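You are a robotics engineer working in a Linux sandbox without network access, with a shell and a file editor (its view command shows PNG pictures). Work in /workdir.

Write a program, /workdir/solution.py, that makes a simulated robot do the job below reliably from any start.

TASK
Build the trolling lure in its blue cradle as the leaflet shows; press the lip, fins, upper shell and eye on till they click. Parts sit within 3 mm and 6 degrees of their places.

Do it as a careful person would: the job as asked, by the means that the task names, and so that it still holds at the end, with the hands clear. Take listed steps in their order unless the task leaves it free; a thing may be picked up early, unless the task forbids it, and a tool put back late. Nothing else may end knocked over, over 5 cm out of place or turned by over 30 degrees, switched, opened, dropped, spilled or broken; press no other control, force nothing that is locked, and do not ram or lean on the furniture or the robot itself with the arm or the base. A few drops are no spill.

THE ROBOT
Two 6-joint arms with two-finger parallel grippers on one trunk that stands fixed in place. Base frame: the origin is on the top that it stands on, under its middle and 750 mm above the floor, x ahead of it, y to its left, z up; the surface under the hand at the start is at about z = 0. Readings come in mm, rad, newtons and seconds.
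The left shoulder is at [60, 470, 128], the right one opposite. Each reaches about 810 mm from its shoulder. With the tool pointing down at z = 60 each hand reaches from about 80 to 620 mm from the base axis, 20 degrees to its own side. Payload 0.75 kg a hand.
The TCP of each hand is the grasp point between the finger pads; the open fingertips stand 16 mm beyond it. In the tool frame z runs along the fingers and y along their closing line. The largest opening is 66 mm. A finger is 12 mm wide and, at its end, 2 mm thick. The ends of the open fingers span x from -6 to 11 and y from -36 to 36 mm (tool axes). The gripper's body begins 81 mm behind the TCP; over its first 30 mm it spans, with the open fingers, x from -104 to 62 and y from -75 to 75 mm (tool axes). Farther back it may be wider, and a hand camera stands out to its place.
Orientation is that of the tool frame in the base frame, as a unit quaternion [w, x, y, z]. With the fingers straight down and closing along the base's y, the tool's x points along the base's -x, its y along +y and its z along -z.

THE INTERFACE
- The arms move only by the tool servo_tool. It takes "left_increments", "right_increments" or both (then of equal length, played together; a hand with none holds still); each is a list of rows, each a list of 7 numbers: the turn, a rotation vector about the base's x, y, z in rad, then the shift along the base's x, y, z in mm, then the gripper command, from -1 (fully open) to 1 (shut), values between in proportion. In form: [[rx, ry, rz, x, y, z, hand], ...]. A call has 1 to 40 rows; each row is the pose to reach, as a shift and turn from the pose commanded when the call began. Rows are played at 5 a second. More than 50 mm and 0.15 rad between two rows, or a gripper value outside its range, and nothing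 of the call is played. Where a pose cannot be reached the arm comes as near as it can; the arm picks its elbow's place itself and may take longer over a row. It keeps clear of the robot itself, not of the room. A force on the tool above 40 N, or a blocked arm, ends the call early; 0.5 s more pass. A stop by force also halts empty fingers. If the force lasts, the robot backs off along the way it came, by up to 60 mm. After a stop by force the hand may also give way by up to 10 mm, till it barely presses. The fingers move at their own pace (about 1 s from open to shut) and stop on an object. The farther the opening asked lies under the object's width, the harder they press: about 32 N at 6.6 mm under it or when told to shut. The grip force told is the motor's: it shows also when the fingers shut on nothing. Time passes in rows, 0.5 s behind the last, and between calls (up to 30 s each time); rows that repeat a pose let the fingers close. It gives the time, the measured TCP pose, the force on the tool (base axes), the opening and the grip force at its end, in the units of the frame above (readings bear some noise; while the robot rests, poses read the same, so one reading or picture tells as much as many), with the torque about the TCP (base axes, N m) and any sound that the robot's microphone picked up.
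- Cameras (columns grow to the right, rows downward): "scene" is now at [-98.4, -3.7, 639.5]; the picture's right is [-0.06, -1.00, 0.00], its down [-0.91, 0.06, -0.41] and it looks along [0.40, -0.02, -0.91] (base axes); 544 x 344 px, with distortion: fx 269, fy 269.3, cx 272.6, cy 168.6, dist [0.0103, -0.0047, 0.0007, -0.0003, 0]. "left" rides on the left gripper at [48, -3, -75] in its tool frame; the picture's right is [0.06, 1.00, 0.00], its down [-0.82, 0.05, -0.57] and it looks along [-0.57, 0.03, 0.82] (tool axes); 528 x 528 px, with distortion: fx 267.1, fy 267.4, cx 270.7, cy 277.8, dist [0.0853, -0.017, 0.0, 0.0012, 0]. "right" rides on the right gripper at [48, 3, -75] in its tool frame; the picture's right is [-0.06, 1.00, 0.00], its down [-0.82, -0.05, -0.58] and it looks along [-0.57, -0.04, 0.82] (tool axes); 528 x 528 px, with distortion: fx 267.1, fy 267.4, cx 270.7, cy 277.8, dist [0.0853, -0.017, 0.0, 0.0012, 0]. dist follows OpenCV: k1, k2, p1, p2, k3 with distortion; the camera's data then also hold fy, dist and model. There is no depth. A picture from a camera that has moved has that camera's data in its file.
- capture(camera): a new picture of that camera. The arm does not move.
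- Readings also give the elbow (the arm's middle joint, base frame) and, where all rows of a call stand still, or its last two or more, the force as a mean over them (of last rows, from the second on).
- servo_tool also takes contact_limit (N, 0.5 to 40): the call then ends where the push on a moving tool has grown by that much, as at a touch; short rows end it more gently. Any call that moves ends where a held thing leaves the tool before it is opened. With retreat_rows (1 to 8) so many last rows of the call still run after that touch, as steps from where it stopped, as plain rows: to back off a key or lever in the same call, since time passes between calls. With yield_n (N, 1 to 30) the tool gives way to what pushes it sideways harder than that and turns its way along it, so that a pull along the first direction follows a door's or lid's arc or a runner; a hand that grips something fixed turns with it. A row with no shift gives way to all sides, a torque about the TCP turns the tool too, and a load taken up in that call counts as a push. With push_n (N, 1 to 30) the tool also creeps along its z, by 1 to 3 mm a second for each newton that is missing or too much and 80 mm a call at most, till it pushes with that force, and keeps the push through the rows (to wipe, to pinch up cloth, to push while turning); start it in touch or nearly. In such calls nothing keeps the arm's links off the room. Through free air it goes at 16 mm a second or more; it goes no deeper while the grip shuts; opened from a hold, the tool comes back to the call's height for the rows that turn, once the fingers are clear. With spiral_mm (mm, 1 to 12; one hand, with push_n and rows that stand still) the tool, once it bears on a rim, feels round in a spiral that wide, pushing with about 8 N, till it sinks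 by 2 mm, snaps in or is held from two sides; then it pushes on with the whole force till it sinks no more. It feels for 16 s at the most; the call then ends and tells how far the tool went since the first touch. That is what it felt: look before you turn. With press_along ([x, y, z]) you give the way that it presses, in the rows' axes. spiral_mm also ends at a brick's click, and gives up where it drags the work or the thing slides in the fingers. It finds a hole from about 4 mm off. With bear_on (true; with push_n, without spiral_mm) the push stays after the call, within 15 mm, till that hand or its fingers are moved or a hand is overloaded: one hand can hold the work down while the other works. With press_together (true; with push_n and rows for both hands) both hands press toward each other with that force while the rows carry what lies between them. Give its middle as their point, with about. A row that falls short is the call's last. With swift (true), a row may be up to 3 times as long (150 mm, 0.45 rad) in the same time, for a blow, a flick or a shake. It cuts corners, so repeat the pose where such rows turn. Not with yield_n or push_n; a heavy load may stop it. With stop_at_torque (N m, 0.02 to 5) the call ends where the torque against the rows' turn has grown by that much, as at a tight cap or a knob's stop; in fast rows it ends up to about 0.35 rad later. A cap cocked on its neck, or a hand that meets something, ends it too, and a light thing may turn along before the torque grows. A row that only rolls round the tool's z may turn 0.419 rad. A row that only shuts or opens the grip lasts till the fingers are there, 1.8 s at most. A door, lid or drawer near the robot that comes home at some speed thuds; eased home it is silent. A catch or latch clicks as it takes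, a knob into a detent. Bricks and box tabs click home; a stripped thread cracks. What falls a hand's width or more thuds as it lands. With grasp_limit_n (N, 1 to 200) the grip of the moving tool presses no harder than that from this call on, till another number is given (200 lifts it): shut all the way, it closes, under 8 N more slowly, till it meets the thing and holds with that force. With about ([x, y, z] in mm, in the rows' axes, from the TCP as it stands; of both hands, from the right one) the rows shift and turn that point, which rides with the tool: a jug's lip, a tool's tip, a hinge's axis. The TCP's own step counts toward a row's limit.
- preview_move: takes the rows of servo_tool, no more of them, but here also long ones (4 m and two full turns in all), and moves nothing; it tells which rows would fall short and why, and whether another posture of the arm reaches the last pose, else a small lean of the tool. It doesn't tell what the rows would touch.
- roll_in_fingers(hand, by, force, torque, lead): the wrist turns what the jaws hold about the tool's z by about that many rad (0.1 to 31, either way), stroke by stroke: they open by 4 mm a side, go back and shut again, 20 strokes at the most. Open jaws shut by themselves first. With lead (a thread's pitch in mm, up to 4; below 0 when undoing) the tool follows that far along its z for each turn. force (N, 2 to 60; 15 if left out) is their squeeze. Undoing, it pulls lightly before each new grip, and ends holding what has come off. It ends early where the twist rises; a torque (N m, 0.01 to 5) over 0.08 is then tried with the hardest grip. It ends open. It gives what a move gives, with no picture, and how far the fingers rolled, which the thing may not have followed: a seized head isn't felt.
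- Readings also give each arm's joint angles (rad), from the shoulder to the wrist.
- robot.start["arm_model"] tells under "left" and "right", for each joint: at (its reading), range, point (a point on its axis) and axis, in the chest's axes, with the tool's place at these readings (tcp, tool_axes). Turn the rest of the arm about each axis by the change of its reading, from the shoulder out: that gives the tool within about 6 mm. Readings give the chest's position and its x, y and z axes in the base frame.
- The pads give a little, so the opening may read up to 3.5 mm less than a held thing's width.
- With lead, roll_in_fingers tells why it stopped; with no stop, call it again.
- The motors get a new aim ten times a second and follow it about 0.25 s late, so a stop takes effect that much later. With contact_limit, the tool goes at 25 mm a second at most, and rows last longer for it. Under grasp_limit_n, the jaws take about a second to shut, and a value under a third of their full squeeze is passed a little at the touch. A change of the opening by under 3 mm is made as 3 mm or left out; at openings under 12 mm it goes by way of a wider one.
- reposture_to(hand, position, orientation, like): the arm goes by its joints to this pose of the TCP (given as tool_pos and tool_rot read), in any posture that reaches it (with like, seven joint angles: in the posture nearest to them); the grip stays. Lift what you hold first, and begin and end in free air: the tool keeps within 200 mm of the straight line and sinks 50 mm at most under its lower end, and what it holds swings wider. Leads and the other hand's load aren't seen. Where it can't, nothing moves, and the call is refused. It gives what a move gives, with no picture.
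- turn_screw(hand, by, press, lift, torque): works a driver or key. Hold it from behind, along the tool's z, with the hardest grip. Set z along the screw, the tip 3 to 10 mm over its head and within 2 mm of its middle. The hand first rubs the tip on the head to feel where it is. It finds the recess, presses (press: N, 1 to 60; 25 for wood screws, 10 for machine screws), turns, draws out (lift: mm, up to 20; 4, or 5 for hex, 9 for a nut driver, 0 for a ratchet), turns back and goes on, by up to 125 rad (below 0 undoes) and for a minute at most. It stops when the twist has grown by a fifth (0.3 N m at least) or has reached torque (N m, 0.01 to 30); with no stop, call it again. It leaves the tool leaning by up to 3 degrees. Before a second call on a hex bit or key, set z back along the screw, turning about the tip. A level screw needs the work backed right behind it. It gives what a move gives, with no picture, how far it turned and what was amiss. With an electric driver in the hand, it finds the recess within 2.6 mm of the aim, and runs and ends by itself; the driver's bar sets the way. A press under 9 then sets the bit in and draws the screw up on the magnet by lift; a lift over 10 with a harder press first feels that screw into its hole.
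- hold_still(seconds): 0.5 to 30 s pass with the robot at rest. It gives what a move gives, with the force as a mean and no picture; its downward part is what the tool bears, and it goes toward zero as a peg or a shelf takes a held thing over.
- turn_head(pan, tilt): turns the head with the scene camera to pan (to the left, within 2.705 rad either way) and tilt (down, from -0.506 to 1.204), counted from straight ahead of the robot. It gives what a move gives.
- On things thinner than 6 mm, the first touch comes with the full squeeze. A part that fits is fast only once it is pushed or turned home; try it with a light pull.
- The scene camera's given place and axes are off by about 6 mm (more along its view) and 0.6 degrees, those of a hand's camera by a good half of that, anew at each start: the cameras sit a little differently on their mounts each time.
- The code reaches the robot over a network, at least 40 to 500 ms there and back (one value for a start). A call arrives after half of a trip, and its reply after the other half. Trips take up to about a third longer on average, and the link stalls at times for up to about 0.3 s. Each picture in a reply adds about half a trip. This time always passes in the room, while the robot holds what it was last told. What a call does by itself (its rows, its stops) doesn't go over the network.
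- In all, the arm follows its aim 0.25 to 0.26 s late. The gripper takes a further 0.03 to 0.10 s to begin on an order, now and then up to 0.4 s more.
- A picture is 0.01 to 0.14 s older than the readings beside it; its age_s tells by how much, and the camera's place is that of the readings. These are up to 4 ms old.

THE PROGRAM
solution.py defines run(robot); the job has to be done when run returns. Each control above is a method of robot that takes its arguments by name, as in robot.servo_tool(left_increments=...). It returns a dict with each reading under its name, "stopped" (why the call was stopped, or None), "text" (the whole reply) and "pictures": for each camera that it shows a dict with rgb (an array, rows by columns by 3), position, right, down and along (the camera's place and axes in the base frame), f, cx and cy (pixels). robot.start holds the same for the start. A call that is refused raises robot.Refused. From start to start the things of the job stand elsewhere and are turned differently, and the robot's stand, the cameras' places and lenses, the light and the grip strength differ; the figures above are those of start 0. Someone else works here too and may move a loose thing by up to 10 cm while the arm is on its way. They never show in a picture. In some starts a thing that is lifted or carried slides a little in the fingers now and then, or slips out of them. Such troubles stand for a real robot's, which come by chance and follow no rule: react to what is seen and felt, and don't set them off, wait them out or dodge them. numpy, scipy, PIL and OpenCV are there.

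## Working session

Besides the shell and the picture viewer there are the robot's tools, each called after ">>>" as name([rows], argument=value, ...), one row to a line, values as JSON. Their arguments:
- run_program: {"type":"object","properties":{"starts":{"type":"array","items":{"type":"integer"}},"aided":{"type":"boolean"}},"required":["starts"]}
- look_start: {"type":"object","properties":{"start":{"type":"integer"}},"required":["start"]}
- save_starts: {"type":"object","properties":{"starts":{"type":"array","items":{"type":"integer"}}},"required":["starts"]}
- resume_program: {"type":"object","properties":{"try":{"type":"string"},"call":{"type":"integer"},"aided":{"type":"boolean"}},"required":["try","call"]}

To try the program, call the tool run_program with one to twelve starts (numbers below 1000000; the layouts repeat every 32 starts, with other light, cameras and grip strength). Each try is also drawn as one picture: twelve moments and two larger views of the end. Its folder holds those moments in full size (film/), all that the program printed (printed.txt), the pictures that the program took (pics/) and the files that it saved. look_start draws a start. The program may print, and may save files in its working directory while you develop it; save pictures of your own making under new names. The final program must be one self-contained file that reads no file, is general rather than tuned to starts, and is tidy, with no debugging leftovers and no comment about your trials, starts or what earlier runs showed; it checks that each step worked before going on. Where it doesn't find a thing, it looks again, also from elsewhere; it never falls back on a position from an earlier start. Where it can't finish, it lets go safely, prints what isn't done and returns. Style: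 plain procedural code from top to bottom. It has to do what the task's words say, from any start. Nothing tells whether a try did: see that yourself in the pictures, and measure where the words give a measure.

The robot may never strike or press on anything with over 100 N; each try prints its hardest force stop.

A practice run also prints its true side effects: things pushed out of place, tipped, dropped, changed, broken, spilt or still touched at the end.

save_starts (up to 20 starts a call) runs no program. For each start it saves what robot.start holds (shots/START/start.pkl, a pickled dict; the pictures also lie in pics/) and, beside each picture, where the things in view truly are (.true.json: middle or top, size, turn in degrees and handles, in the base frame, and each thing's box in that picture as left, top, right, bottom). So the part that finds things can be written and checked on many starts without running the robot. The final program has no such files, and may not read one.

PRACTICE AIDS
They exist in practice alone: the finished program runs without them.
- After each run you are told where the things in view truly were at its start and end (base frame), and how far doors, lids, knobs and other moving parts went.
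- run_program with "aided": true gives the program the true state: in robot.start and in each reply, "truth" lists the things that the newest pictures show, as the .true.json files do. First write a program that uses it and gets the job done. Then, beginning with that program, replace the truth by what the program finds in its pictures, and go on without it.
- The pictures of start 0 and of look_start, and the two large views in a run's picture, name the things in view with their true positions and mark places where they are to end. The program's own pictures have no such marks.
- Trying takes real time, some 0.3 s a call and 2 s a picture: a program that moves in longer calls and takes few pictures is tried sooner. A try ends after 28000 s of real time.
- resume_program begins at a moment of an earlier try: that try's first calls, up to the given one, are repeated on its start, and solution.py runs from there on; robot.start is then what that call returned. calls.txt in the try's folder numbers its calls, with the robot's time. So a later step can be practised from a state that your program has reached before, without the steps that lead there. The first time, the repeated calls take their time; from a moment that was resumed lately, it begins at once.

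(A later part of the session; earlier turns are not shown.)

```bash
cd /workdir; cat src/e_room.py src/f_finding.py
```

```text
# ---------------------------------------------------------------- keeping clear

MAP_CORNER, MAP_SIZE = np.array([-450, -700]), (950, 1400)
RIBS = [(-72, y, 2 * out + 7, 8, 40) for y, out in ((78, 26.1), (24, 30), (-36, 25.7), (-88, 17.3))]
STANDS = [(100, 197, 64, 8, 27), (100, 68, 56, 8, 27), (100, -70, 68, 8, 20), (100, -190, 68, 8, 20)]
LEAFLET_HALF = 210
BODY = np.vstack([box(np.linspace(-35, 30, 4), np.linspace(-75, 75, 7), (-97, -130)),
                  box(np.linspace(-108, -50, 4), (-30, 0, 30), (-97, -135)), box(-72, (-52, 52), -97),
                  box((40, 62), (-25, 0, 25), (-82, -120)), box((-50, 50), (-50, 50), -200)])
WORLD = {'clicks': 0, 'failed grasps': [], 'doubted': []}
PARTS = []


def surface_points(piece, spacing=1.0):
    """Points spread over a convex piece."""
    points = []
    for corners in piece[ConvexHull(piece).simplices]:
        steps = np.linspace(0, 1, int(np.ptp(corners, axis=0).max() / spacing) + 2)
        a, b = (grid.ravel() for grid in np.meshgrid(steps, steps))
        points.append(np.c_[a, b, 1 - a - b][a + b < 1.001] @ corners)
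    points = np.vstack(points)
    return points[np.unique((points / spacing).round(), axis=0, return_index=True)[1]]


CLOUDS = {kind: np.vstack([surface_points(piece, 0.8) for piece in shape[0]]) for kind, shape in SHAPES.items()}
FINGER_CLOUD, BODY_CLOUD = (np.vstack([surface_points(block, 10) for block in blocks])
                            for blocks in (FINGER_BLOCKS, BODY_BLOCKS))


def cells(points):
    index = np.clip((points[..., :2] - MAP_CORNER).round().astype(int), 0, np.array(MAP_SIZE) - 1)
    return index[..., 0], index[..., 1]


def map_room(base, leaflet=pose((160, 0, 0)), half=290):
    """The heights of all that is fixed: the kit, the leaflet, the feet of the arms and of the camera's post."""
    x, y = np.meshgrid(*[np.arange(n) + c for n, c in zip(MAP_SIZE, MAP_CORNER)], indexing='ij')
    ground = np.zeros(MAP_SIZE, np.float32)
    for a, b, length, width, top in [(0, 0, *2 * MAT_HALF, MAT_TOP), PLATE] + HOLDERS + STANDS + RIBS + POSTS:
        ground[(abs(x - a) <= length / 2) & (abs(y - b) <= width / 2)] = top
    table = np.dstack([x, y, 0 * x])
    x, y, _ = np.moveaxis(carry(inverse(leaflet), table), -1, 0)
    walls = np.clip(1.9 * x, 0, 270) * (abs(y) < half) * (x < 200)
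    x, y, _ = np.moveaxis(carry(inverse(base), table), -1, 0)
    post = np.clip(2.5 * (40 - x), 0, 600) * (abs(y) < 36)
    walls = np.max([walls, post, 12 * (np.hypot(x + 6, y) < 54)], axis=0)
    for arm in ARMS.values():
        away = np.hypot(x - arm['shoulder'][0], y - arm['shoulder'][1])
        walls = np.maximum(walls, np.select([away < 80, away < 120], [200, 30]))
    WORLD['ground'], WORLD['walls'] = ground, walls.astype(np.float32)


def height_map(without=()):
    heights = np.maximum(WORLD['ground'], WORLD['walls'])
    for part in PARTS:
        if part['pose'] is not None and not any(part is other for other in without):
            points = carry(part['pose'], CLOUDS[part['kind']])
            np.maximum.at(heights, cells(points), points[:, 2])
    return heights


def widened(heights, by):
    return cv2.dilate(heights, cv2.getStructuringElement(cv2.MORPH_ELLIPSE, (2 * by + 1, 2 * by + 1)))


def finger_points(width, backs=(0, 2, 4, 7, 10, 14, 19, 25, 32, 41, 53, 75)):
    return np.vstack([box(np.linspace(-5.2 - .35 * back, 5.4 + .2 * back, 5),
                          np.outer((-1, 1), width / 2 + np.array([.1 * back, .5 + .28 * back, 1 + .45 * back])), -back)
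                      for back in backs])


def clearance(heights, T, points):
    """How high the lowest of the points that ride with T stays over the map."""
    points = carry(T, points)
    return (points[..., 2] - heights[cells(points)]).min(-1)


def held_parts():
    return [part for part in PARTS if part['hand']]


def hand_points(hand):
    """The hand with what it holds."""
    points = [BODY, finger_points(ARMS[hand]['width'], (0, 10, 25, 50))]
    return np.vstack(points + [carry(part['in hand'], CLOUDS[part['kind']][::40]) for part in PARTS if part['hand'] == hand])


def hand_cloud(width):
    return np.vstack([(FINGER_CLOUD + [0, width / 2, 0]) * [1, side, 1] for side in (1, -1)] + [BODY_CLOUD])


def arm_cloud(hand, T):
    """Points all over the hand and along the forearm, with the tool at T."""
    q = joints_for(hand, T)
    arm = ARMS[hand]
    elbow = arm['shoulder'] + arm['links'][0] * (spin(2, q[0]) @ spin(1, q[1]))[:, 2]
    forearm = np.linspace(carry(arm['base'], elbow[None])[0], T[:3, 3] - 180 * T[:3, 2], 16)
    return np.vstack([carry(T, hand_cloud(arm['width'])), (forearm[:, None] + box(*[(-25, 25)] * 3)).reshape(-1, 3)])


def distance_to(cloud, points):
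    return cKDTree(cloud).query(points, distance_upper_bound=100)[0]


def follow(robot, hand, goal, pace=40.0):
    """Goes to these joint angles evenly."""
    arm = ARMS[hand]
    while True:
        aim = arm['q'] + arm['slack']
        end = goal + np.clip(arm['slack'] + 3 * (goal - arm['q']), -FRICTION_BAND, FRICTION_BAND)
        path = forward(hand, np.linspace(aim, end, 21))
        steps = np.abs(displacement(path[:-1], path[1:])).reshape(-1, 2, 3)
        count = int(25 * (np.linalg.norm(steps, axis=2) / [0.14, pace]).max()) + 2
        share = np.arange(1, count + 1) / count
        share = (share - 0.25 * np.sin(2 * np.pi * share) / (2 * np.pi))[:38, None]
        reply = play(robot, hand, forward(hand, aim + share * (end - aim)), 2)
        if reply['stopped'] or count <= 38:
            return reply


def raised(hand, T, by):
    return np.clip(joints_for(hand, shifted(T, by * UP)), JOINT_LOW, JOINT_HIGH)


def route(hand, T):
    """Joint angles by which the hand gets to T over all that stands between, and whether the other arm leaves room."""
    heights, points, start = widened(height_map(held_parts()), 12), hand_points(hand), tool(hand)
    for level in np.arange(0, 240, 15):
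        ups = [max(level - end[2, 3], 0) for end in (start, T)]
        ends = [raised(hand, end, up) for end, up in zip((start, T), ups)]
        way = true_pose(hand, np.linspace(*ends, 60), ARMS[hand]['calibration'])
        off_ends = np.minimum(*[np.linalg.norm(displacement(way, way[k]) * ([100] * 3 + [1] * 3), axis=1) for k in (0, -1)])
        if (clearance(heights, way, points) > np.minimum(8 + off_ends / 3, 22)).all():
            break
    other = arm_cloud(OTHER[hand], tool(OTHER[hand]))
    room = min(distance_to(other, arm_cloud(hand, on)).min() for on in [*way[5::6], T])
    return ends[:1] * int(ups[0] > 0) + ends[1:] + [raised(hand, T, 0)] * int(ups[1] > 0), room > 28


def travel(robot, hand, T, ask_way=True):
    """Takes the hand to T; tells whether nothing stopped it."""
    stops, free = route(hand, T)
    if ask_way and not free:
        park(robot, OTHER[hand])
    return not any(follow(robot, hand, q)['stopped'] for q in stops)


def tool_turns(leans):
    """Directions of the tool: straight down and leaning by these degrees to all sides, at all turns about itself."""
    angles = np.radians(np.arange(0, 360, 15))
    leaning = np.vstack([turn(np.radians(lean) * np.c_[np.cos(angles), np.sin(angles), 0 * angles][::2 if lean else 24])
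                         for lean in leans])
    return (leaning[:, None] @ spin(2, angles) @ DOWN).reshape(-1, 3, 3)


def effort(hand, T):
    """How unwelcome a pose is to the arm: out of reach, near its limits or leaning."""
    room, stretch = joint_room(hand, T), np.maximum(1.1 - joints_for(hand, T)[..., 2], 0)
    return np.where(room > 0, 3 * np.maximum(0.15 - room, 0) / 0.15 + 2 * stretch + 5 * (1 + T[..., 2, 2]), np.inf)


def way_to(hand, T):
    return np.abs(joints_for(hand, T) - ARMS[hand]['q']) @ [1, 1, 1, .5, .5, .25]


VIEW_TURNS = tool_turns((0, 15, 30, 45))


def viewpoint(hand, place, distance, along=-UP):
    """A pose from which the hand's camera sees a place clear of its fingers, as nearly along a direction as it can."""
    ray = unit([-0.17, 0, 1])
    T = pose(place, VIEW_TURNS) @ pose(-distance * ray - ARMS[hand]['mount'][:3, 3])
    cost = effort(hand, T) + way_to(hand, T) + 3 * np.linalg.norm(VIEW_TURNS @ ray - unit(along), axis=1)
    cost[clearance(widened(height_map(held_parts()), 12), T, hand_points(hand)) < 15] = np.inf
    return T[cost.argmin()] if np.isfinite(cost.min()) else None


WATCH_RAYS = unit([(-0.08, 0, 1), (-0.08, 0.4, 1), (-0.08, -0.4, 1), (-0.45, 0, 1), (-0.85, 0, 1)])


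def watch(robot, hand, place, facing=(0, 0, 0)):
    """Brings a hand to where its camera sees, from the side, what the other one does at a place."""
    other, mount = tool(OTHER[hand]), ARMS[hand]['mount']
    ARMS[hand]['grip'] = -1.0
    cloud, heights = arm_cloud(OTHER[hand], other), widened(height_map(held_parts()), 12)
    T = np.vstack([[tool(hand)]] + [pose(place, VIEW_TURNS) @ pose(-distance * ray - mount[:3, 3])
                                    for distance in (150, 175, 205, 240, 280) for ray in WATCH_RAYS])
    sight = place - (T @ mount)[:, :3, 3]
    distance, toward = np.linalg.norm(sight, axis=1), unit(sight)
    crossing = toward @ unit(place - (other @ ARMS[OTHER[hand]]['mount'])[:3, 3])
    cost = (distance / 45 + 4 * crossing ** 2 + 5 * np.abs(toward[:, 2] + 0.62) - 3 * np.abs(toward @ facing)
            + 0.4 * way_to(hand, T) + 15 * np.maximum(0.25 - joint_room(hand, T), 0))
    cost[joint_room(hand, T) < 0.08] = np.inf
    cost[0] += -0.8 if ARMS[hand]['width'] > 60 and (WATCH_RAYS @ (toward[0] @ T[0, :3, :3])).max() > 0.985 else np.inf
    points = np.vstack([BODY, finger_points(66, (0, 25, 50))])
    order = cost.argsort()[:min(np.isfinite(cost).sum(), 4000)]
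    order = order[clearance(heights, T[order], points) > 14]
    order = order[(distance_to(cloud, carry(T[order], points)).min(1) > 42) | (order == 0)]
    line = place - toward[order, None] * np.arange(25, 150, 8)[:, None]
    cost = (cost[order] + 0.4 * np.maximum(14 - distance_to(cloud, line).min(1), 0)
            + 9 * (line[..., 2] < heights[cells(line)]).any(1))
    for best in order[cost.argsort()][:240:4]:
        if best == 0 or route(hand, T[best])[1]:
            trace('watch', hand, int(best), int(distance[best]), toward[best], crossing[best])
            return best == 0 or travel(robot, hand, T[best], False)
    trace('watch none')
    return False


def park(robot, hand):
    side = 1 if hand == 'left' else -1
    T = ARMS[hand]['base'] @ pose((270, side * 370, 175), spin(2, -side * 0.45) @ DOWN)
    if np.linalg.norm(tool(hand)[:3, 3] - T[:3, 3]) > 30:
        travel(robot, hand, T, False)


# ---------------------------------------------------------------- finding the parts

# The colours a kind may have, against the mat's grey: log red over green, and log yellow over blue.
HUES = {'belly fin': (.7, 3, .1, 1.05), 'tail fin': (.6, 1.6, .6, 2.5), 'back fin': (-3, -.35, -.2, .8),
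        'brass': (-.1, .55, .7, 3), 'eye': (-.1, .55, .7, 3), 'lead': (-.2, .2, -.3, .3), 'ball': (-.2, .25, -.2, .45),
        'swivel': (-.2, .25, -.3, .4), 'lip': (-.3, .15, -.35, .3), 'lower shell': (-.15, .3, -.1, .6),
        'upper shell': (-.6, 1.2, .8, 4)}
YAWS = spin(2, np.radians(np.arange(0, 360, 15)))
FLIP, ON_SIDE = spin(0, np.pi), spin(1, np.pi / 2)


def on_peg(toward):
    """A fin lies level on its holders, or on its peg and its blade's edge with either face up."""
    tipped = [turn(0.17 * np.cross(UP, face @ unit(toward))) @ face for face in (np.eye(3), FLIP)]
    return np.vstack([YAWS] + [YAWS @ R for R in tipped])


RESTING = {'ball': YAWS[:1], 'lead': np.vstack([YAWS[:1], YAWS[:12] @ ON_SIDE]),
           'brass': np.vstack([YAWS[:1], YAWS[:12] @ ON_SIDE]), 'swivel': YAWS @ spin(0, -0.12),
           'eye': np.vstack([YAWS[:1], [FLIP], YAWS[::2] @ spin(1, 0.75), YAWS[::2] @ spin(1, 2.0)]),
           'lip': np.vstack([YAWS @ ON_SIDE, YAWS]), 'tail fin': on_peg((0, -1, 0))[:48],
           'belly fin': on_peg((-1, -.3, 0)), 'back fin': on_peg((1, 0, 0)),
           'lower shell': np.vstack([YAWS, YAWS @ FLIP]), 'upper shell': np.vstack([YAWS, YAWS @ FLIP])}
ANY_TILT = np.vstack([spin(1, np.radians((0, 45, 90, 135, 180)))]
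                     + [spin(1, tilt) @ YAWS[::step] for tilt, step in zip(np.radians((30, 65, 115, 150)), (4, 3, 3, 4))]
                     + [ON_SIDE @ YAWS[3::3]])
# Where the kit's holders take the parts.
HOMES = {'lower shell': [pose((100, 129, 34))], 'upper shell': [pose((100, -140, 20))],
         'lead': [pose((-105, y, 21)) for y in (270, 220)], 'brass': [pose((-53, y, 20)) for y in (270, 220)],
         'ball': [pose((8, y, 24)) for y in (270, 220, 170)],
         'swivel': [pose((22, y, 23), spin(2, np.pi)) for y in (100, 38, -24)],
         'lip': [pose((28, -157.8, 31))], 'eye': [pose((28, -231.7, 20))]}
SURE = {'lower shell': .45, 'upper shell': .42, 'lead': .31, 'brass': .3, 'ball': .36, 'swivel': .45, 'lip': .48,
        'belly fin': .45, 'back fin': .45, 'tail fin': .45, 'eye': .42}
MIDDLES = {kind: (cloud.min(0) + cloud.max(0)) / 2 for kind, cloud in CLOUDS.items()}
RADII = {kind: np.linalg.norm(cloud - MIDDLES[kind], axis=1).max() for kind, cloud in CLOUDS.items()}


def middle(kind, T):
    return carry(T, MIDDLES[kind][None])[..., 0, :]


def learn_grey(hand, views):
    spots = box(np.arange(-5, 60, 10), np.arange(-300, 300, 10), MAT_TOP)
    found = [colours(view, project(view, spots))[in_sight(view, spots)] for view in views]
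    ARMS[hand]['grey'] = np.median(np.log(np.vstack(found) + 6), axis=0)


def in_sight(view, points):
    ahead = unit(points - view['pose'][:3, 3]) @ view['pose'][:3, 2] > 0.55
    return ahead & (sample(view['free'], project(view, points), False) > 0)


def has_hue(kind, view, rgb):
    red, green, blue = np.moveaxis(np.log(rgb + np.float32(6)) - ARMS[view['hand']]['grey'].astype(np.float32), -1, 0)
    low, high, dull, vivid = HUES[kind]
    return (low < red - green) & (red - green < high) & (dull < (red + green) / 2 - blue) & ((red + green) / 2 - blue < vivid)


def blocks_of(tops, bottom=MAT_TOP):
    return [box((x - a / 2, x + a / 2), (y - b / 2, y + b / 2), (bottom, top)) for x, y, a, b, top in tops]


def rim_of(x, y, length, width, top):
    """A rectangle's rim as short pieces."""
    return [piece for side in (-.5, .5) for k in np.arange(-.45, .5, .1)
            for piece in ((x + side * length, y + k * width, 0, width / 10, top),
                          (x + k * length, y + side * width, length / 10, 0, top))]


WOODEN_BLOCKS = blocks_of(HOLDERS + STANDS)
RIB_BLOCKS = blocks_of(RIBS + POSTS)
RIM_BLOCKS = blocks_of(rim_of(*PLATE)) + blocks_of(rim_of(0, 0, *2 * MAT_HALF, MAT_TOP), 0)


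def floor_at(places, lure_too=True):
    """The height of the table, the mat, the cradle's plate or the lower shell's face at these places."""
    on_plate = (np.abs(places[..., :2] - PLATE[:2]) < np.array(PLATE[2:4]) / 2).all(-1)
    floor = np.where(on_plate, PLATE[4], MAT_TOP * (np.abs(places[..., :2]) < MAT_HALF).all(-1))
    if lure_too and any(part['seat'] is not None for part in PARTS):
        x, y = np.moveaxis(places[..., :2] - CRADLE[:2, 3], -1, 0)
        floor = np.where(np.abs(x) < np.interp(y, *np.transpose(SHELL_WIDTHS), left=0, right=0), CRADLE[2, 3], floor)
    return floor


def is_grey(kind):
    return HUES[kind][0] < 0 < HUES[kind][1] and HUES[kind][2] < 0


def unexplained(views, kind, spots):
    """A map over the spots, of a kind's colour or, if it is grey, of edges that nothing known explains."""
    known = [part for part in PARTS if part['kind'] != 'lower shell' or part['seat'] is None]
    total, weights = 0, 0
    for view in views:
        free = without(view, known, 10)['free']
        for block in WOODEN_BLOCKS + is_grey(kind) * (RIB_BLOCKS + RIM_BLOCKS * (kind != 'ball')):
            blot(free, view, block, 7)
        pixels = project(view, spots)
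        if kind == 'ball':
            signs = 2 * shine(view, spots - 2 * UP)
        elif is_grey(kind):
            plain = cv2.morphologyEx(view['smooth'], cv2.MORPH_OPEN, np.ones((3, 3)))
            plain = cv2.GaussianBlur(np.log(plain / np.float32(64) + 12), (0, 0), 0.8)
            edges = np.sqrt(sum(cv2.Sobel(plain, cv2.CV_32F, *k) ** 2 for k in ((1, 0), (0, 1))).mean(2)) / 8
            signs = np.clip((sample(edges, pixels) - .015) / .05, 0, 1)
        else:
            signs = has_hue(kind, view, colours(view, pixels))
        near = np.minimum(150 / np.linalg.norm(spots - view['pose'][:3, 3], axis=-1), 1) ** 2
        weight = in_sight(dict(view, free=free), spots) * near
        total, weights = total + weight * signs, weights + weight
    return cv2.GaussianBlur(total, (0, 0), 1) / (cv2.GaussianBlur(weights, (0, 0), 1) + 0.1)


def best_views(views, place, count=4):
    """The nearest views that show a place, from differing sides."""
    around = place + box((-7, 7), (-7, 7), (0,))
    showing = [view for view in views if in_sight(view, around).sum() >= 3]
    chosen = []
    for view in sorted(showing, key=lambda view: np.linalg.norm(view['pose'][:3, 3] - place)):
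        if all(np.linalg.norm(view['pose'][:3, 3] - other['pose'][:3, 3]) > 15 for other in chosen):
            chosen.append(view)
    return chosen[:count]


def slide_over(kind, views, T, shifts):
    """The best of these shifts of a pose, by the edges under its outline, and its score."""
    total, count = 0, 10
    for view in views:
        _, at, normal, bright = silhouette(kind, view, T)
        every = len(at) // 30 + 1
        at, normal, bright = at[::every], normal[::every], bright[::every]
        moved = at + (project(view, middle(kind, T) + shifts) - project(view, middle(kind, T)[None]))[:, None]
        if len(at):
            apart = 1.5 + RADII[kind] / 20
            inside, outside = colours(view, moved - apart * normal), colours(view, moved + apart * normal)
            step = contrast(inside, outside, bright, SHAPES[kind][1]) * 60 / ((inside + outside).mean(-1) / 2 + 12)
            total, count = total + np.clip(step / 20, -0.3, 1).sum(1), count + len(at)
    return (total.max() / count, shifted(T, shifts[total.argmax()])) if count > 10 else (0.0, T)


def likeness(kind, views, T):
    """The share of the part's body that shows the part's colour."""
    body = carry(T, MIDDLES[kind] + 0.8 * (CLOUDS[kind][::len(CLOUDS[kind]) // 100] - MIDDLES[kind]))
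    return np.concatenate([has_hue(kind, view, colours(view, project(view, body))[in_sight(view, body)])
                           for view in views] + [[0]]).mean()


def shine(view, places):
    """How much of a highlight shows where balls at these places would mirror the lamps overhead, from 0 to 1."""
    mirror = places + 6 * unit(unit(view['pose'][:3, 3] - places) + UP)
    return sample(view['glint'], project(view, mirror)) / 255


def by_shine(views, T):
    """A ball's pose moved to where its highlight shows best, and how well."""
    places = T[:3, 3] + box(np.arange(-5, 5.1, 0.5), np.arange(-5, 5.1, 0.5), 0)
    seen = np.array([in_sight(view, places) for view in views] + [0 * places[:, 0]])
    level = sum(shine(view, places) * weight for view, weight in zip(views, seen)) / (seen.sum(0) + 0.3)
    best = cv2.GaussianBlur(level.reshape(21, 21), (0, 0), 2).argmax()
    return pose(places[best], T[:3, :3]), level[best]


def outshines(views, place):
    """How much brighter the middle of a ball at this place is than the most of it and its rim, from 0 to 1."""
    inner = place + box(*[np.linspace(-2.8, 2.8, 7)] * 3)
    ratios = [0.0]
    for view in views:
        ray = unit(place - view['pose'][:3, 3])
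        across = unit(np.cross(ray, (1, 0, 0)))
        rim = place + lathe([(5.5, 0), (7.5, 0)]) @ np.array([across, np.cross(ray, across), ray])
        values = [colours(view, project(view, points)).min(-1) + 12 for points in (inner, rim)]
        ratios.append(np.percentile(values[0], 99) / max(np.percentile(values[0], 65), np.percentile(values[1], 80)))
    return np.clip((np.mean(ratios[1:] or ratios) - 1.05) / 0.4, 0, 1)


def tried_at(kind, views, place, thorough=False):
    """The likeliest poses of a part of this kind at a place: at rest on the floor or, if thorough, in any way."""
    size = RADII[kind]
    reach = np.linspace(-1, 1, 7) * max(size / 3, 5.4)
    shifts = box(reach, reach, (0, 6, 12) if 'fin' in kind or thorough else (0,))
    floors = np.unique(floor_at(place + box((-6, 0, 6), (-6, 0, 6), 0))) if size < 15 or thorough else [floor_at(place)]
    if kind == 'ball':
        return [pose((*place[:2], floor + 6)) for floor in floors]
    turns = RESTING[kind]
    if thorough:
        turns = (YAWS[::2, None] @ ANY_TILT[:len(ANY_TILT) if size > 15 else 5]).reshape(-1, 3, 3)
    tries = []
    for floor in floors:
        for R in turns:
            T = pose(place - R @ MIDDLES[kind], R)
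            T[2, 3] = floor - (CLOUDS[kind] @ R[2]).min()
            tries.append(slide_over(kind, views[:4 - thorough], T, shifts))
    tries.sort(key=lambda tried: -tried[0])
    return [T for score, T in tries[:8 if thorough else 4 if size > 15 else 2] if score > 0.2]


def settled(kind, views, T, thorough=False):
    """A part fitted from a rough pose, with a score for how well the pictures bear it out."""
    if RADII[kind] > 15:
        for reaches in ((8, 6, 4, 3), (5, 3, 2, 2)):
            T, share = fit_part(kind, views, T, [0.3] * 3 + [6] * 3, reaches)
    elif kind == 'ball':
        T, glint = by_shine(views, T)
        T, share = fit_part(kind, views, T, [0.1] * 3 + [0.3, 0.3, 0.1], (3, 2, 2))
        share = glint * outshines(views, T[:3, 3]) * (0.6 + min(share, 0.4))
    else:
        T, share = fit_part(kind, views, T, [0.1 + 0.2 * thorough] * 3 + [6, 6, 0.4 + 3 * thorough], (4, 3, 2, 2))
    points = carry(T, CLOUDS[kind][::4])
    floors = np.array([floor_at(points + by, False) for by in box((-3, 3), (-3, 3), 0)])
    lies = (floors.min(0) - points[:, 2]).max() < 4 and (points[:, 2] - floor_at(points)).min() < 17
    score = share * min(likeness(kind, views, T) / 0.4, 1) * (lies or 'shell' in kind) * (1 if len(views) > 1 else 0.5)
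    for other, place in WORLD['doubted']:
        score *= 0.8 if other == kind and np.linalg.norm(place - middle(kind, T)) < 6 else 1
    return {'kind': kind, 'pose': T, 'score': score, 'hand': None, 'seat': None}


def rested(kind, views, T):
    """A fitted pose, or, if the pictures bear that out about as well, the like one at rest on the ground or in a holder."""
    if kind == 'ball':
        return T
    homes = [home for home in HOMES.get(kind, []) if np.linalg.norm(home[:3, 3] - T[:3, 3]) < 4]
    ups = np.array([homes[0][2, :3], -homes[0][2, :3]]) if homes else RESTING[kind][:, 2]
    level = turn(np.cross(T[:3, :3] @ ups[(ups @ T[2, :3]).argmax()], UP)) @ T[:3, :3]
    level = pose(middle(kind, T) - level @ MIDDLES[kind], level)
    points = carry(level, CLOUDS[kind])
    ground = np.min([WORLD['ground'][cells(points + by)] for by in box((-1.5, 1.5), (-1.5, 1.5), 0)], axis=0)
    drop = homes[0][2, 3] - level[2, 3] if homes else (ground - points[:, 2]).max()
    level, share = fit_part(kind, views, shifted(level, drop * UP), [.01, .01, .1, 3, 3, .2], (5, 3, 2, 2))
    trace('rested', displacement(T, level), share, fit_part(kind, views, T, POSE_NOISE, (2,))[1])
    return level if abs(drop) < 5 and share > 0.8 * fit_part(kind, views, T, POSE_NOISE, (2,))[1] else T


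def candidates(views, kind, around, radius, thorough):
    """Fits of a kind at the places where the views show most signs of it."""
    xs, ys = (np.arange(c - r, c + r, 2.0) for c, r in zip(around, radius))
    spots = np.stack([*np.meshgrid(xs, ys, indexing='ij'), np.zeros((len(xs), len(ys)))], -1)
    open_table = cv2.dilate(WORLD['walls'][cells(spots)], np.ones((9, 9))) == 0
    count = (20 if RADII[kind] < 15 else 12) if is_grey(kind) and 'shell' not in kind else 4 + 6 * (RADII[kind] < 15)
    found, tried = [], [np.full(3, np.inf)]
    for height in {'lead': (8, 20), 'lip': (3, 22), 'ball': (8,)}.get(kind, (8, 20)[:1 + thorough]):
        spots[..., 2] = floor_at(spots) + height
        blur = 7.5 if (kind, height) == ('lip', 3) else max(RADII[kind] / 6, 2)
        level = cv2.GaussianBlur((unexplained(views, kind, spots) * open_table).astype(np.float32), (0, 0), blur)
        peaks = np.argwhere((level == cv2.dilate(level, np.ones((5, 5)))) & (level > 0.1))
        for place in spots[tuple(peaks[np.argsort(-level[tuple(peaks.T)])].T)][:count // (1 + 2 * thorough)]:
            if np.linalg.norm((tried - place)[:, :2], axis=1).min() > 3:
                tried.append(place)
                near = best_views(views, place)
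                found += [settled(kind, near, T, thorough) for T in tried_at(kind, near, place, thorough)]
    return found


def apart(part, other):
    """Whether two parts can both be where they are said to be."""
    inner = [carry(one['pose'], MIDDLES[one['kind']] + 0.7 * (CLOUDS[one['kind']][::8] - MIDDLES[one['kind']]))[:, :2]
             for one in (part, other)]
    return cKDTree(inner[0]).query(inner[1])[0].min() > 1.5


def missing():
    return {kind: count for kind in SHAPES
            if (count := len(SEATS.get(kind, [0])) - sum(part['kind'] == kind for part in PARTS)) > 0}


def accept(found, least):
    for part in sorted(found, key=lambda part: -part['score']):
        if part['score'] > least * SURE[part['kind']] and part['kind'] in missing() and all(
                apart(part, other) for other in PARTS if other['hand'] is None):
            PARTS.append(part)


def find_parts(views, around=(0, 0), radius=(250, 480), wanted=SHAPES, thorough=False, least=1.0):
    """Adds to the known parts those of the missing ones that these views show."""
    accept([settled(kind, best_views(views, middle(kind, T)), T) for kind in missing() for T in HOMES.get(kind, [])
            if kind in wanted and (np.abs(T[:2, 3] - around) < radius).all()], 1.3)
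    for kinds in (('lower shell', 'upper shell'), ('tail fin', 'belly fin', 'back fin', 'eye', 'brass'),
                  ('lip', 'swivel'), ('ball', 'lead')):
        accept([part for kind in kinds if kind in missing() and kind in wanted for way in {thorough, thorough or 'fin' in kind}
                for part in candidates(views, kind, around, radius, way)], least)


def find_leaflet(views):
    """The pose of the middle of the leaflet's lower edge, or None."""
    xs, ys = np.arange(130, 220.0), np.arange(-360, 360.0)
    spots = np.stack([*np.meshgrid(xs, ys, indexing='ij'), np.zeros((len(xs), len(ys)))], -1)
    rise, weight = 0, 0.1
    for view in views:
        seen = in_sight(view, spots)
        value = np.log(colours(view, project(view, spots)).mean(-1) + 12)
        step = np.roll(value, -5, 0) - np.roll(value, 1, 0)
        rise, weight = rise + seen * np.clip(step / 0.3, -1, 1), weight + seen
    along = np.r_[np.arange(-206, 207, 4), np.outer((-1, 1), np.arange(216, 260, 4)).ravel()]
    tries = box(np.arange(154, 190), np.arange(-90, 91, 3), np.radians(np.arange(-4, 4.1, 0.5)))
    points = np.dstack([tries[:, 1:2] + along - ys[0], tries[:, :1] - tries[:, 2:] * along - xs[0]])
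    score = (sample((rise / weight).astype(np.float32), points) * np.sign(LEAFLET_HALF - np.abs(along))).mean(1)
    x, y, yaw = tries[score.argmax()]
    return pose((x, y, 0), spin(2, yaw)) if score.max() > 0.3 else None
```

```bash
cd /workdir; cat src/g_grasps.py src/h_handling.py
```

```text
# ---------------------------------------------------------------- choosing a grasp

def grasps(width, contact, yaws, depths, leans=np.arange(-50, 51, 10), price=0.0):
    """Rows of a tool pose in a part's frame, the part's width there and a price. The fingers close level
    through a point, lean about their closing line and end so far past the point, which may lie
    toward their lower corner."""
    return [(pose(contact, spin(2, np.radians(yaw)) @ spin(1, np.radians(lean)) @ DOWN) @ pose((aside, 0, depth)),
             width, price + 1.2 * rank + 0.4 * abs(aside))
            for rank, depth in enumerate(depths) for yaw in yaws for lean in leans
            for aside in {0, 2.5 * np.sign(np.sin(np.radians(2 * lean)).round(3)) * (width < 20)}]


def from_below(rows):
    return [(pose(R=spin(1, np.pi)) @ T, width, price) for T, width, price in rows]


ALONG_X, ALONG_Y, ANY_WAY, UPRIGHT = (90, 270), (0, 180), (0,), (-10, 0, 10)
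GRASPS = {
    'lower shell': grasps(54, (0, 8, 0), ALONG_X, (6,), UPRIGHT) + grasps(54, (0, 37, 0), ALONG_X, (6,), UPRIGHT, 1),
    'upper shell': grasps(54, (0, 30, 5), ALONG_X, (3, 1.5), (-20, *UPRIGHT, 20)),
    'lead': grasps(13, (0, 0, 6.5), ANY_WAY, (3.5, 1.5)), 'brass': grasps(11, (0, 0, 6), ANY_WAY, (3.5, 1.5)),
    'ball': grasps(12, (0, 0, 0), ANY_WAY, (2.5, 1)), 'swivel': grasps(10, (0, 0, 0), ALONG_X, (2, 0.8)),
    'lip': grasps(3, (0, 5, 4.5), ALONG_X, (2.5, 1)), 'eye': grasps(14, (0, 0, 3), ANY_WAY, (1.8, 0.5)),
    'belly fin': grasps(9, (0, 0, 4), ALONG_Y, (2, 0.8)), 'back fin': grasps(9, (0, 0, 4), ALONG_Y, (2, 0.8)),
    'tail fin': grasps(9, (0, 0, 4), ALONG_X, (2, 0.8))}
# Grasps that only serve to turn a part over or to stand it up.
TURNING = {'belly fin': from_below(GRASPS['belly fin']), 'back fin': from_below(GRASPS['back fin']),
           'lead': grasps(13, (0, 0, 3), ANY_WAY, (2.5,), (-90, -70, -60, 60, 70, 90)),
           'brass': grasps(11, (0, 0, 3), ANY_WAY, (2.5,), (-90, -70, -60, 60, 70, 90)),
           'eye': grasps(14, (0, 0, 3), ANY_WAY, (2.5, 1), np.arange(60, 301, 10)),
           'lip': [(pose((0, 24.75, 0), spin(2, yaw) @ spin(1, lean) @ DOWN) @ pose((5.3 * np.sign(lean), 0, 1.4)), 49.5, 0)
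                   for yaw in (0, np.pi) for lean in np.radians((-50, -40, 40, 50))]}
# The turns that leave a part looking the same.
OVER = np.array([np.eye(3), spin(1, np.pi)])
SAME = {kind: pose(R=turns) for kinds, turns in (
    (SHAPES, OVER[:1]), (('swivel', 'lip', 'tail fin'), OVER), (('lead', 'brass'), np.vstack([YAWS, YAWS @ FLIP])),
    (('eye',), YAWS), (('ball',), np.vstack([YAWS @ spin(0, roll) for roll in (0, -.2, .2)]))) for kind in kinds}
# How high over its seat a part meets the lure, and how high it may be when the fingers let go.
ENTRY = {'lower shell': 14, 'upper shell': 11, 'lead': 11, 'brass': 10, 'ball': 6.5, 'swivel': 5, 'lip': 7.5, 'eye': 6,
         'belly fin': 6, 'back fin': 6, 'tail fin': 6}
RELEASE = dict(dict.fromkeys(SHAPES, 0.7), lead=2.5, brass=2.5, ball=4, swivel=2.4)
# How much wider than a part the fingers stand when they go round it, and when they leave it.
PLAY, LEAVE = 9, 5


def nearest_same(kind, T, goal):
    """The goal, turned as near to T as the part's symmetry allows."""
    if kind == 'ball':
        return pose(goal[:3, 3], T[:3, :3])
    goals = goal @ SAME[kind]
    goal = goals[np.linalg.norm(gap(goals, T)[:, :3], axis=1).argmin()]
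    return nudged(goal, gap(goal, T) * [0, 0, len(goals) > 2, 0, 0, 0])


def room_without(part):
    """The height map less this part, widened by several margins."""
    heights = height_map([part])
    return {by: widened(heights, by) for by in (0, 1, 3, 6, 10)}


def strain(hand, T, width, play, room):
    """How unwelcome poses are to the arm, and for what stands near the fingers."""
    cost = np.maximum(effort(hand, T), effort(hand, shifted(T, 25 * UP)))
    usable = np.isfinite(cost) & (T[..., 2, 2] < -0.55)
    fingers = carry(T[usable], np.vstack([finger_points(width - 2), finger_points(width + play)]))
    index = cells(fingers)
    prices = np.where(clearance(room[10], T[usable], BODY) > 6, 0, np.inf)
    for by, least, price in ((0, -1, 1000), (0, 0.2, 10), (1, 0.2, 3), (3, 0.2, 2), (6, 0.2, 0.7)):
        prices += price * ((fingers[..., 2] - room[by][index]).min(-1) < least)
    cost[usable] += prices
    return np.where(usable & (cost < 1000), cost, np.inf)


def picks(hand, part, poses, width, room):
    """The lowest prices of taking the part with each of these grasps, and the tool's poses for it."""
    T = part['pose'] @ SAME[part['kind']][:, None] @ poses
    prices = strain(hand, T, width, PLAY, room) + 0.1 * way_to(hand, T)
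    for failed in WORLD['failed grasps']:
        prices += 3 * (np.linalg.norm(T[..., :3, :] - failed[:3], axis=-2) < [.3, .3, .3, 8]).all(-1)
    return prices.min(0), T[prices.argmin(0), np.arange(len(poses))]


def fittings(hand, kind, goal, poses, width, room):
    """The prices of these grasps at a goal and the tool's poses, for each way that the part may lie there."""
    T = shifted(goal, RELEASE[kind] * UP) @ SAME[kind][:, None] @ poses
    return strain(hand, T, width, LEAVE, room) + 0.6 * np.abs(T[..., 1, 1]), T


def direct_plan(hand, part, goal, room):
    """The best way for a hand to take the part straight to its goal."""
    poses, widths, prices = (np.array(column) for column in zip(*GRASPS[part['kind']]))
    more, T = picks(hand, part, poses, widths[0], room)
    prices = prices + more + fittings(hand, part['kind'], goal, poses, widths[0], room)[0].min(0)
    return {'price': prices.min(), 'hand': hand, 'tool': T[prices.argmin()], 'width': widths[0], 'rest': None}


def free_spots(part, hands, heights):
    """A few places on the mat with room for the part, which these hands reach with ease."""
    spots = box(np.arange(-130, 131, 8), np.arange(-290, 291, 8), MAT_TOP)
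    level = cv2.distanceTransform((heights == MAT_TOP).astype(np.uint8), cv2.DIST_L2, 5)[cells(spots)]
    cost = (np.maximum(min(RADII[part['kind']], 30) + 22 - level, 0) * 12
            + np.linalg.norm(spots - part['pose'][:3, 3], axis=1) / 5
            + sum(np.maximum(np.abs(np.linalg.norm(spots - shoulder(hand), axis=1) - 410) - 70, 0) for hand in hands))
    best = []
    for _ in range(3):
        best.append(spots[cost.argmin()])
        cost[np.linalg.norm(spots - best[-1], axis=1) < 45] = np.inf
    return best


def set_on(kind, spot, R):
    """The poses of a part, turned like this, with its middle over a spot and its lowest point just above it."""
    T = pose(spot - R @ MIDDLES[kind], R)
    T[..., 2, 3] = spot[2] + 0.5 - (R[..., 2, :] @ np.vstack(SHAPES[kind][0]).T).min(-1)
    return T


def tilt_of(kind, R):
    """How far a part that is turned like this is from lying as it does in the lure."""
    upright = (R[..., 2, :] @ SAME[kind][:, :3, 2].T).max(-1)
    return np.arccos(np.clip(upright, -1, 1)) * (kind != 'ball')


LEVEL_TURNS = (YAWS[:, None] @ spin(1, np.radians(np.arange(-50, 51, 10))) @ DOWN).reshape(-1, 3, 3)


def best_rest(hand, part, in_hand, width, spots, room):
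    """The price of the best way to set down a part that is held like this, and the part's pose there."""
    kind = part['kind']
    R = LEVEL_TURNS @ in_hand[:3, :3]
    tilt = tilt_of(kind, R)
    R, tilt = R[tilt < tilt.min() + 0.4], tilt[tilt < tilt.min() + 0.4]
    rests = np.array([set_on(kind, spot, R) for spot in spots])
    prices = strain(hand, rests @ inverse(in_hand), width, LEAVE, room) + 14 * tilt + 0.3 * np.arange(len(spots))[:, None]
    return prices.min(), rests.reshape(-1, 4, 4)[prices.argmin()]


def relay_plan(hand, part, goal, room):
    """The best way for a hand to set the part down again, better placed and turned for its way to the goal."""
    placer = min(HANDS, key=lambda side: np.linalg.norm(goal[:3, 3] - shoulder(side)))
    spots, plans = free_spots(part, (hand, placer), room[0]), [{'price': np.inf}]
    for rows in filter(None, (GRASPS[part['kind']], TURNING.get(part['kind']))):
        poses, widths, prices = (np.array(column) for column in zip(*rows))
        more, T = picks(hand, part, poses, widths[0], room)
        prices, leans = prices + more, np.arctan2(poses[:, 2, 0], -poses[:, 2, 2]).round(2)
        for lean in np.unique(leans[np.isfinite(prices)]):
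            best = np.where(leans == lean, prices, np.inf).argmin()
            price, rest = best_rest(hand, part, inverse(T[best]) @ part['pose'], widths[0], spots, room)
            plans.append({'price': prices[best] + price, 'hand': hand, 'tool': T[best], 'width': widths[0], 'rest': rest})
    return min(plans, key=lambda plan: plan['price'])


def plan_for(part, goal, patience, hands=HANDS):
    """The best direct plan, or the best one by way of the mat if that is cheaper by more than the patience."""
    room = room_without(part)
    plans = [direct_plan(hand, part, goal, room) for hand in hands]
    if min(plan['price'] for plan in plans) > patience:
        relays = [relay_plan(hand, part, goal, room) for hand in hands]
        plans += [dict(plan, price=plan['price'] + patience) for plan in relays]
    return min(plans, key=lambda plan: plan['price'])


# ---------------------------------------------------------------- taking a part

def lure():
    return next(part for part in PARTS if part['kind'] == 'lower shell')


def views_on(part, views):
    """The views, less what the other parts hide of this one."""
    shell, centre = lure(), middle(part['kind'], part['pose'])
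    if part is shell:
        return [without(view, [other for other in PARTS if other is not shell], 5) for view in views]
    others = [other for other in PARTS if other is not part and not ('shell' in other['kind'] and other['seat'] == 0)]
    return [dict(without(view, [other for other in others if (middle(other['kind'], other['pose']) - centre)
                                @ unit(view['pose'][:3, 3] - centre) > 2]), face=shell['pose']) for view in views]


def backed(T, by):
    return T @ pose((0, 0, -by))


def approach(robot, hand, T):
    """Brings the fingers to T along their own direction."""
    settle(robot, hand, backed(T, 16), within=1.0)
    for back in (9, 4, 1):
        step_to(robot, hand, backed(T, back)[:3, 3])
    settle(robot, hand, T, within=0.5, angle=0.1)


def shut(robot, hand):
    ARMS[hand]['grip'] = 1.0
    slide(robot, hand, (0, 0, 0), hold=3, grasp_limit_n=200)


def holds(hand, width):
    return max(width - 3.6, 0.6) < ARMS[hand]['width'] < width + 1.5


def confirm(part, views):
    """Fits a lying part anew; tells whether it is still there."""
    kind, views = part['kind'], views_on(part, views)
    found = settled(kind, views, part['pose'])
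    trace('confirm', part, found)
    if found['score'] < 0.7 * SURE[kind]:
        WORLD['doubted'].append((kind, middle(kind, part['pose'])))
        return False
    part['pose'] = rested(kind, views, found['pose'])
    return True


def inspect(robot, part, plan):
    """Looks at a part from beside and above the planned grasp; tells whether it is still there."""
    hand, T = plan['hand'], plan['tool']
    aim_grip(hand, plan['width'] + PLAY + 3 * (plan['width'] > 40))
    sides = backed(T, 28) @ pose([(-45, 0, 0), (0, 45, 0), (0, -45, 0), (-25, 0, -30), (25, 0, -30), (0, 0, -40)])
    usable = (joint_room(hand, sides) > 0) & (clearance(widened(height_map(), 10), sides, hand_points(hand)) > 8)
    views = []
    for place in (sides[usable.argmax()], backed(T, 28)):
        travel(robot, hand, place)
        views.append(look(robot, hand))
    return confirm(part, views)


def take(robot, part, plan):
    """Picks a part up; tells whether the hand has it."""
    hand, T = plan['hand'], plan['tool']
    aim_grip(hand, plan['width'] + PLAY + 3 * (plan['width'] > 40))
    if np.linalg.norm(gap(tool(hand), T)[:3]) > 0.2:
        travel(robot, hand, backed(T, 25))
    approach(robot, hand, T)
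    trace('at', hand, T, plan['price'])
    in_hand = inverse(tool(hand)) @ part['pose']
    in_hand[1, 3] = (inverse(T) @ part['pose'])[1, 3]
    shut(robot, hand)
    part.update({'hand': hand, 'in hand': in_hand, 'width': plan['width'], 'seat': None})
    gripped = ARMS[hand]['width']
    trace('shut', gripped)
    if holds(hand, plan['width']):
        move(robot, hand, shifted(tool(hand), 22 * UP), 6.0)
    trace('lifted', hand)
    if holds(hand, plan['width']):
        return True
    WORLD['failed grasps'].append(T)
    WORLD['doubted'] += [(part['kind'], middle(part['kind'], T @ in_hand))] * (gripped < 1)
    let_go(robot, hand)
    return False


def let_go(robot, hand):
    """Opens the fingers a little and draws them off."""
    for part in PARTS:
        if part['hand'] == hand:
            part['hand'] = None
    if touches(hand):
        bear(robot, hand, -2.5 * UP)
    open_to(robot, hand, ARMS[hand]['width'] + 1.5 + LEAVE)
    T = tool(hand)
    step_to(robot, hand, backed(T, 7)[:3, 3])
    move(robot, hand, backed(T, 26), 6.0)


def put_down(robot, part, rest):
    """Sets the held part down on the mat."""
    hand, T = part['hand'], rest @ inverse(part['in hand'])
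    travel(robot, hand, shifted(T, 22 * UP))
    if holds(hand, part['width']):
        settle(robot, hand, shifted(T, 8 * UP), within=2.0, angle=0.04)
        sink(robot, hand, T[2, 3] - 1.5, 4)
    let_go(robot, hand)


# ---------------------------------------------------------------- watching the lure and the held part

def seat_pose(kind, seat):
    return CRADLE if kind == 'lower shell' else lure()['pose'] @ SEATS[kind][seat]


def place_lure(T):
    """Notes where the lure is, with all that sits in it."""
    lure()['pose'] = T
    for part in PARTS:
        if part['seat'] is not None and part is not lure():
            part['pose'] = seat_pose(part['kind'], part['seat'])


def refit(part, views, spread, others, shifts):
    """The part fitted from where it was, or from one of the other poses if that does clearly better; and its share."""
    kind, views, fits = part['kind'], views_on(part, views), []
    slid = sorted((slide_over(kind, views, T, shifts) for T in others), key=lambda tried: -tried[0])
    for start in [part['pose']] + [T for _, T in slid[:2]]:
        T, share = fit_part(kind, views, start, spread, (6, 4, 3, 2, 2) if 'shell' in kind else (4, 3, 2, 2))
        far = np.linalg.norm(displacement(part['pose'], T).reshape(2, 3), axis=1) @ [0.4, 0.01]
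        fits.append((share - 0.08 * bool(fits) - far * min(2 * fits[0][1] if fits else 1, 1), share, T))
    _, share, T = max(fits, key=lambda fit: fit[0])
    return T, share


def see_lure(views):
    """Fits the lure anew; tells whether it lies home in its cradle."""
    top = next((part for part in PARTS if part['kind'] == 'upper shell' and part['seat'] is not None), lure())
    tipped = CRADLE @ pose(R=spin(0, np.arange(-.2, .21, .05)))
    T, share = refit(top, views, [.02, .04 if top is lure() else .004, .01, 1.5, 1.5, 1.5], tipped,
                     box((0,), np.arange(-16, 17, 2), np.arange(0, 9, 2)))
    trace('lure', T, share)
    if share > 0.25:
        place_lure(T)
    off = np.abs(gap(CRADLE, lure()['pose']))
    return (off < [0.02, 0.075, 0.04, 2.5, 2.5, 2]).all()


def see_held(part, views):
    """Fits a held part anew, also where it has slid."""
    T = tool(part['hand'])
    axes = np.kron(np.eye(2), T[:3, :3])
    spread = axes @ np.diag(np.square([.05, .06, .05, 2, .6, 2])) @ axes.T
    fitted, share = refit(part, views, spread, T @ pose(R=spin(1, np.arange(-.3, .31, .1))) @ part['in hand'],
                          box(np.arange(-6, 6.1), (0,), np.arange(-6, 6.1)) @ T[:3, :3].T)
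    trace('held', inverse(T) @ fitted, part['in hand'], share)
    if share > 0.25:
        part['pose'], part['in hand'] = fitted, inverse(T) @ fitted


# ---------------------------------------------------------------- putting a part in its place

CLICKING = {'lip': (0, 4, 7), 'belly fin': (0, 0, 6), 'back fin': (0, 0, 6), 'tail fin': (0, 0, 6),
            'upper shell': (0, 5, 18.7), 'eye': (0, 0, 9.3)}      # and where a finger presses each
# The lip enters its slot with its inner corner first, and a little outside its place.
LIP_ENTRY = pose((0, 1.0, 0), spin(0, 0.05))


def aim_pose(part, seat, height):
    """The held part's pose at this height on its way into its seat."""
    goal = seat_pose(part['kind'], seat)
    entry = goal @ LIP_ENTRY if part['kind'] == 'lip' else goal
    return shifted(nearest_same(part['kind'], part['pose'], entry), height * goal[:3, 2])


def height_over(part, seat):
    return gap(seat_pose(part['kind'], seat), part['pose'])[5]


def bring(robot, part, seat):
    """Carries the held part over its seat, with the other hand watching; tells whether it got there."""
    hand, kind, goal = part['hand'], part['kind'], seat_pose(part['kind'], seat)
    prices, T = fittings(hand, kind, goal, inverse(part['in hand'])[None], part['width'], room_without(part))
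    best = (np.minimum(prices, 50 + effort(hand, T)) + 0.1 * way_to(hand, T)).argmin()
    travel(robot, hand, shifted(T[best, 0], (ENTRY[kind] + 13) * UP))
    if holds(hand, part['width']):
        watch(robot, OTHER[hand], middle(kind, goal) + 10 * UP, goal[:3, 0] * (kind == 'lip'))
    return holds(hand, part['width'])


def line_up(robot, part, seat):
    """Lines the held part up just over its seat, by both cameras; tells whether it is still in the hand."""
    hand, kind = part['hand'], part['kind']
    angle = 0.008 if 'shell' in kind else 0.02 if kind == 'lip' else 0.03
    for attempt in range(5):
        views = [look(robot, side) for side in HANDS]
        if kind != 'lower shell':
            see_lure(views)
        see_held(part, views)
        aim, point = aim_pose(part, seat, ENTRY[kind] + 2.5), part['in hand'][:3, 3]
        T, miss = aim @ inverse(part['in hand']), displacement(part['pose'], aim)
        trace('miss', miss)
        if np.hypot(*miss[3:5]) < 0.6 and abs(miss[5]) < 1.5 and np.linalg.norm(miss[:3]) < 1.5 * angle:
            break
        if np.linalg.norm(miss[:3]) > angle * (1.5 if attempt else 1) and joint_room(hand, T) > -0.1:
            settle(robot, hand, shifted(T, 9 * UP), point, 9, angle)
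        if part['pose'][2, 3] > aim[2, 3] + 7:
            step_to(robot, hand, aim[:3, 3] + 3 * UP, point)
        settle(robot, hand, T, point, 0.35, 4)
        if not holds(hand, part['width']):
            break
    return holds(hand, part['width'])


def lower(robot, part, seat):
    """Lowers the held part into its seat, feeling for it if it lands on the rim; tells whether it went in."""
    hand, kind, point = part['hand'], part['kind'], part['in hand'][:3, 3]
    for height in (ENTRY[kind] + 0.3, ENTRY[kind] - 2):
        step_to(robot, hand, aim_pose(part, seat, height)[:3, 3], point)
    bottom = tool(hand)[2, 3] - height_over(part, seat) + RELEASE[kind]
    inside = max(ENTRY[kind] - 2.8, RELEASE[kind] + 1)
    sink(robot, hand, bottom)
    trace('low', gap(seat_pose(kind, seat), part['pose'])[3:], ARMS[hand]['force'])
    if height_over(part, seat) > inside and kind != 'lower shell':
        feel(robot, hand)
        sink(robot, hand, bottom)
        trace('felt', gap(seat_pose(kind, seat), part['pose'])[3:], ARMS[hand]['force'])
    return height_over(part, seat) < inside


def rock(robot, hand):
    """Pushes the held lure down and toward each of the cradle's stops, so that it drops between them."""
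    for force in ((0, 0, -8), (0, 17, -8), (0, -17, -8), (0, 5, -8)):
        bear(robot, hand, np.array(force, float))
        trace('rock', tool(hand)[:3, 3], ARMS[hand]['force'])


def press(robot, hand, clicks, most):
    """Presses down harder and harder, till more than so many clicks have been heard."""
    for force in range(12, most + 1, 3):
        if WORLD['clicks'] > clicks or ARMS[hand]['force'][2] < force - 1 and bear(robot, hand, -force * UP)['stopped']:
            break
        trace('press', force, tool(hand)[:3, 3], ARMS[hand]['force'].round())


def poke(robot, hand, part, clicks):
    """Presses a part that sits in its seat with the ends of the shut fingers, till it clicks."""
    T = pose(carry(part['pose'], np.array([CLICKING[part['kind']]]))[0] + 3 * UP, tool_turns((0, 10, 20)))
    across = np.abs(T[:, :3, 0] @ part['pose'][:3, 1]) * (part['kind'] == 'lip')
    T = T[(np.minimum(strain(hand, T, 2, 0, room_without(part)), 50 + effort(hand, T)) + 0.3 * way_to(hand, T)
           + 6 * across).argmin()]
    ARMS[hand]['grip'] = 1.0
    travel(robot, hand, backed(T, 22))
    approach(robot, hand, T)
    sink(robot, hand, T[2, 3] - 5)
    trace('poke', tool(hand)[:3, 3] - T[:3, 3] + 3 * UP, ARMS[hand]['force'])
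    press(robot, hand, clicks, 30)
    bear(robot, hand, 0 * UP)
    move(robot, hand, backed(T, 24), 6.0)


def put_in(robot, part, seat):
    """Puts the held part into its seat, presses it home and lets go; tells whether it went in."""
    hand, kind, clicks = part['hand'], part['kind'], WORLD['clicks']
    for _ in range(4):
        if not (bring(robot, part, seat) and line_up(robot, part, seat)):
            break
        if lower(robot, part, seat) or WORLD['clicks'] > clicks:
            if kind == 'lower shell':
                rock(robot, hand)
            if kind == 'lip' and WORLD['clicks'] == clicks:
                inward = seat_pose(kind, seat) @ pose((0, -0.7, height_over(part, seat)))
                step_to(robot, hand, inward[:3, 3], part['in hand'][:3, 3])
            if kind in CLICKING:
                press(robot, hand, clicks, 24)
            let_go(robot, hand)
            part['seat'], part['pose'] = seat, seat_pose(kind, seat)
            return True
        bear(robot, hand, 0 * UP)
        move(robot, hand, shifted(tool(hand), 10 * UP), 5.0)
    if holds(hand, part['width']):
        room = room_without(part)
        put_down(robot, part, best_rest(hand, part, part['in hand'], part['width'], free_spots(part, [hand], room[0]), room)[1])
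    part['hand'] = None
    return False


def reseat(robot):
    """Takes the lure by its sides, where it rides on one of the cradle's stops, and rocks it in."""
    T = lure()['pose'] @ np.array([row[0] for row in GRASPS['lower shell']])
    _, hand, best = min((price, hand, best) for hand in HANDS
                        for best, price in enumerate(effort(hand, T) + 0.1 * way_to(hand, T) + 0.02 * T[:, 1, 3]))
    aim_grip(hand, 66)
    travel(robot, hand, backed(T[best], 35))
    approach(robot, hand, T[best])
    goal = CRADLE @ inverse(lure()['pose']) @ tool(hand)
    shut(robot, hand)
    if holds(hand, 54):
        if np.linalg.norm(gap(CRADLE, lure()['pose'])[3:5]) > 2:
            settle(robot, hand, shifted(goal, 8 * UP), within=0.6)
        sink(robot, hand, goal[2, 3])
        rock(robot, hand)
        place_lure(CRADLE)
    let_go(robot, hand)
    watch(robot, OTHER[hand], CRADLE[:3, 3])


def lure_is_home(robot):
    """Looks whether the lure lies home in its cradle, and puts that right; gives the last views, or None."""
    for _ in range(4):
        views = [look(robot, hand) for hand in HANDS]
        if see_lure(views):
            return views
        trace('reseat')
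        reseat(robot)
    return None


def sits(part, views):
    """Whether the views show a part in its seat."""
    kind = part['kind']
    T, share = fit_part(kind, views_on(part, views), part['pose'], [.1] * 3 + [2, 2, 4])
    trace('seat', displacement(part['pose'], T), share, likeness(kind, views_on(part, views), part['pose']))
    return True
```

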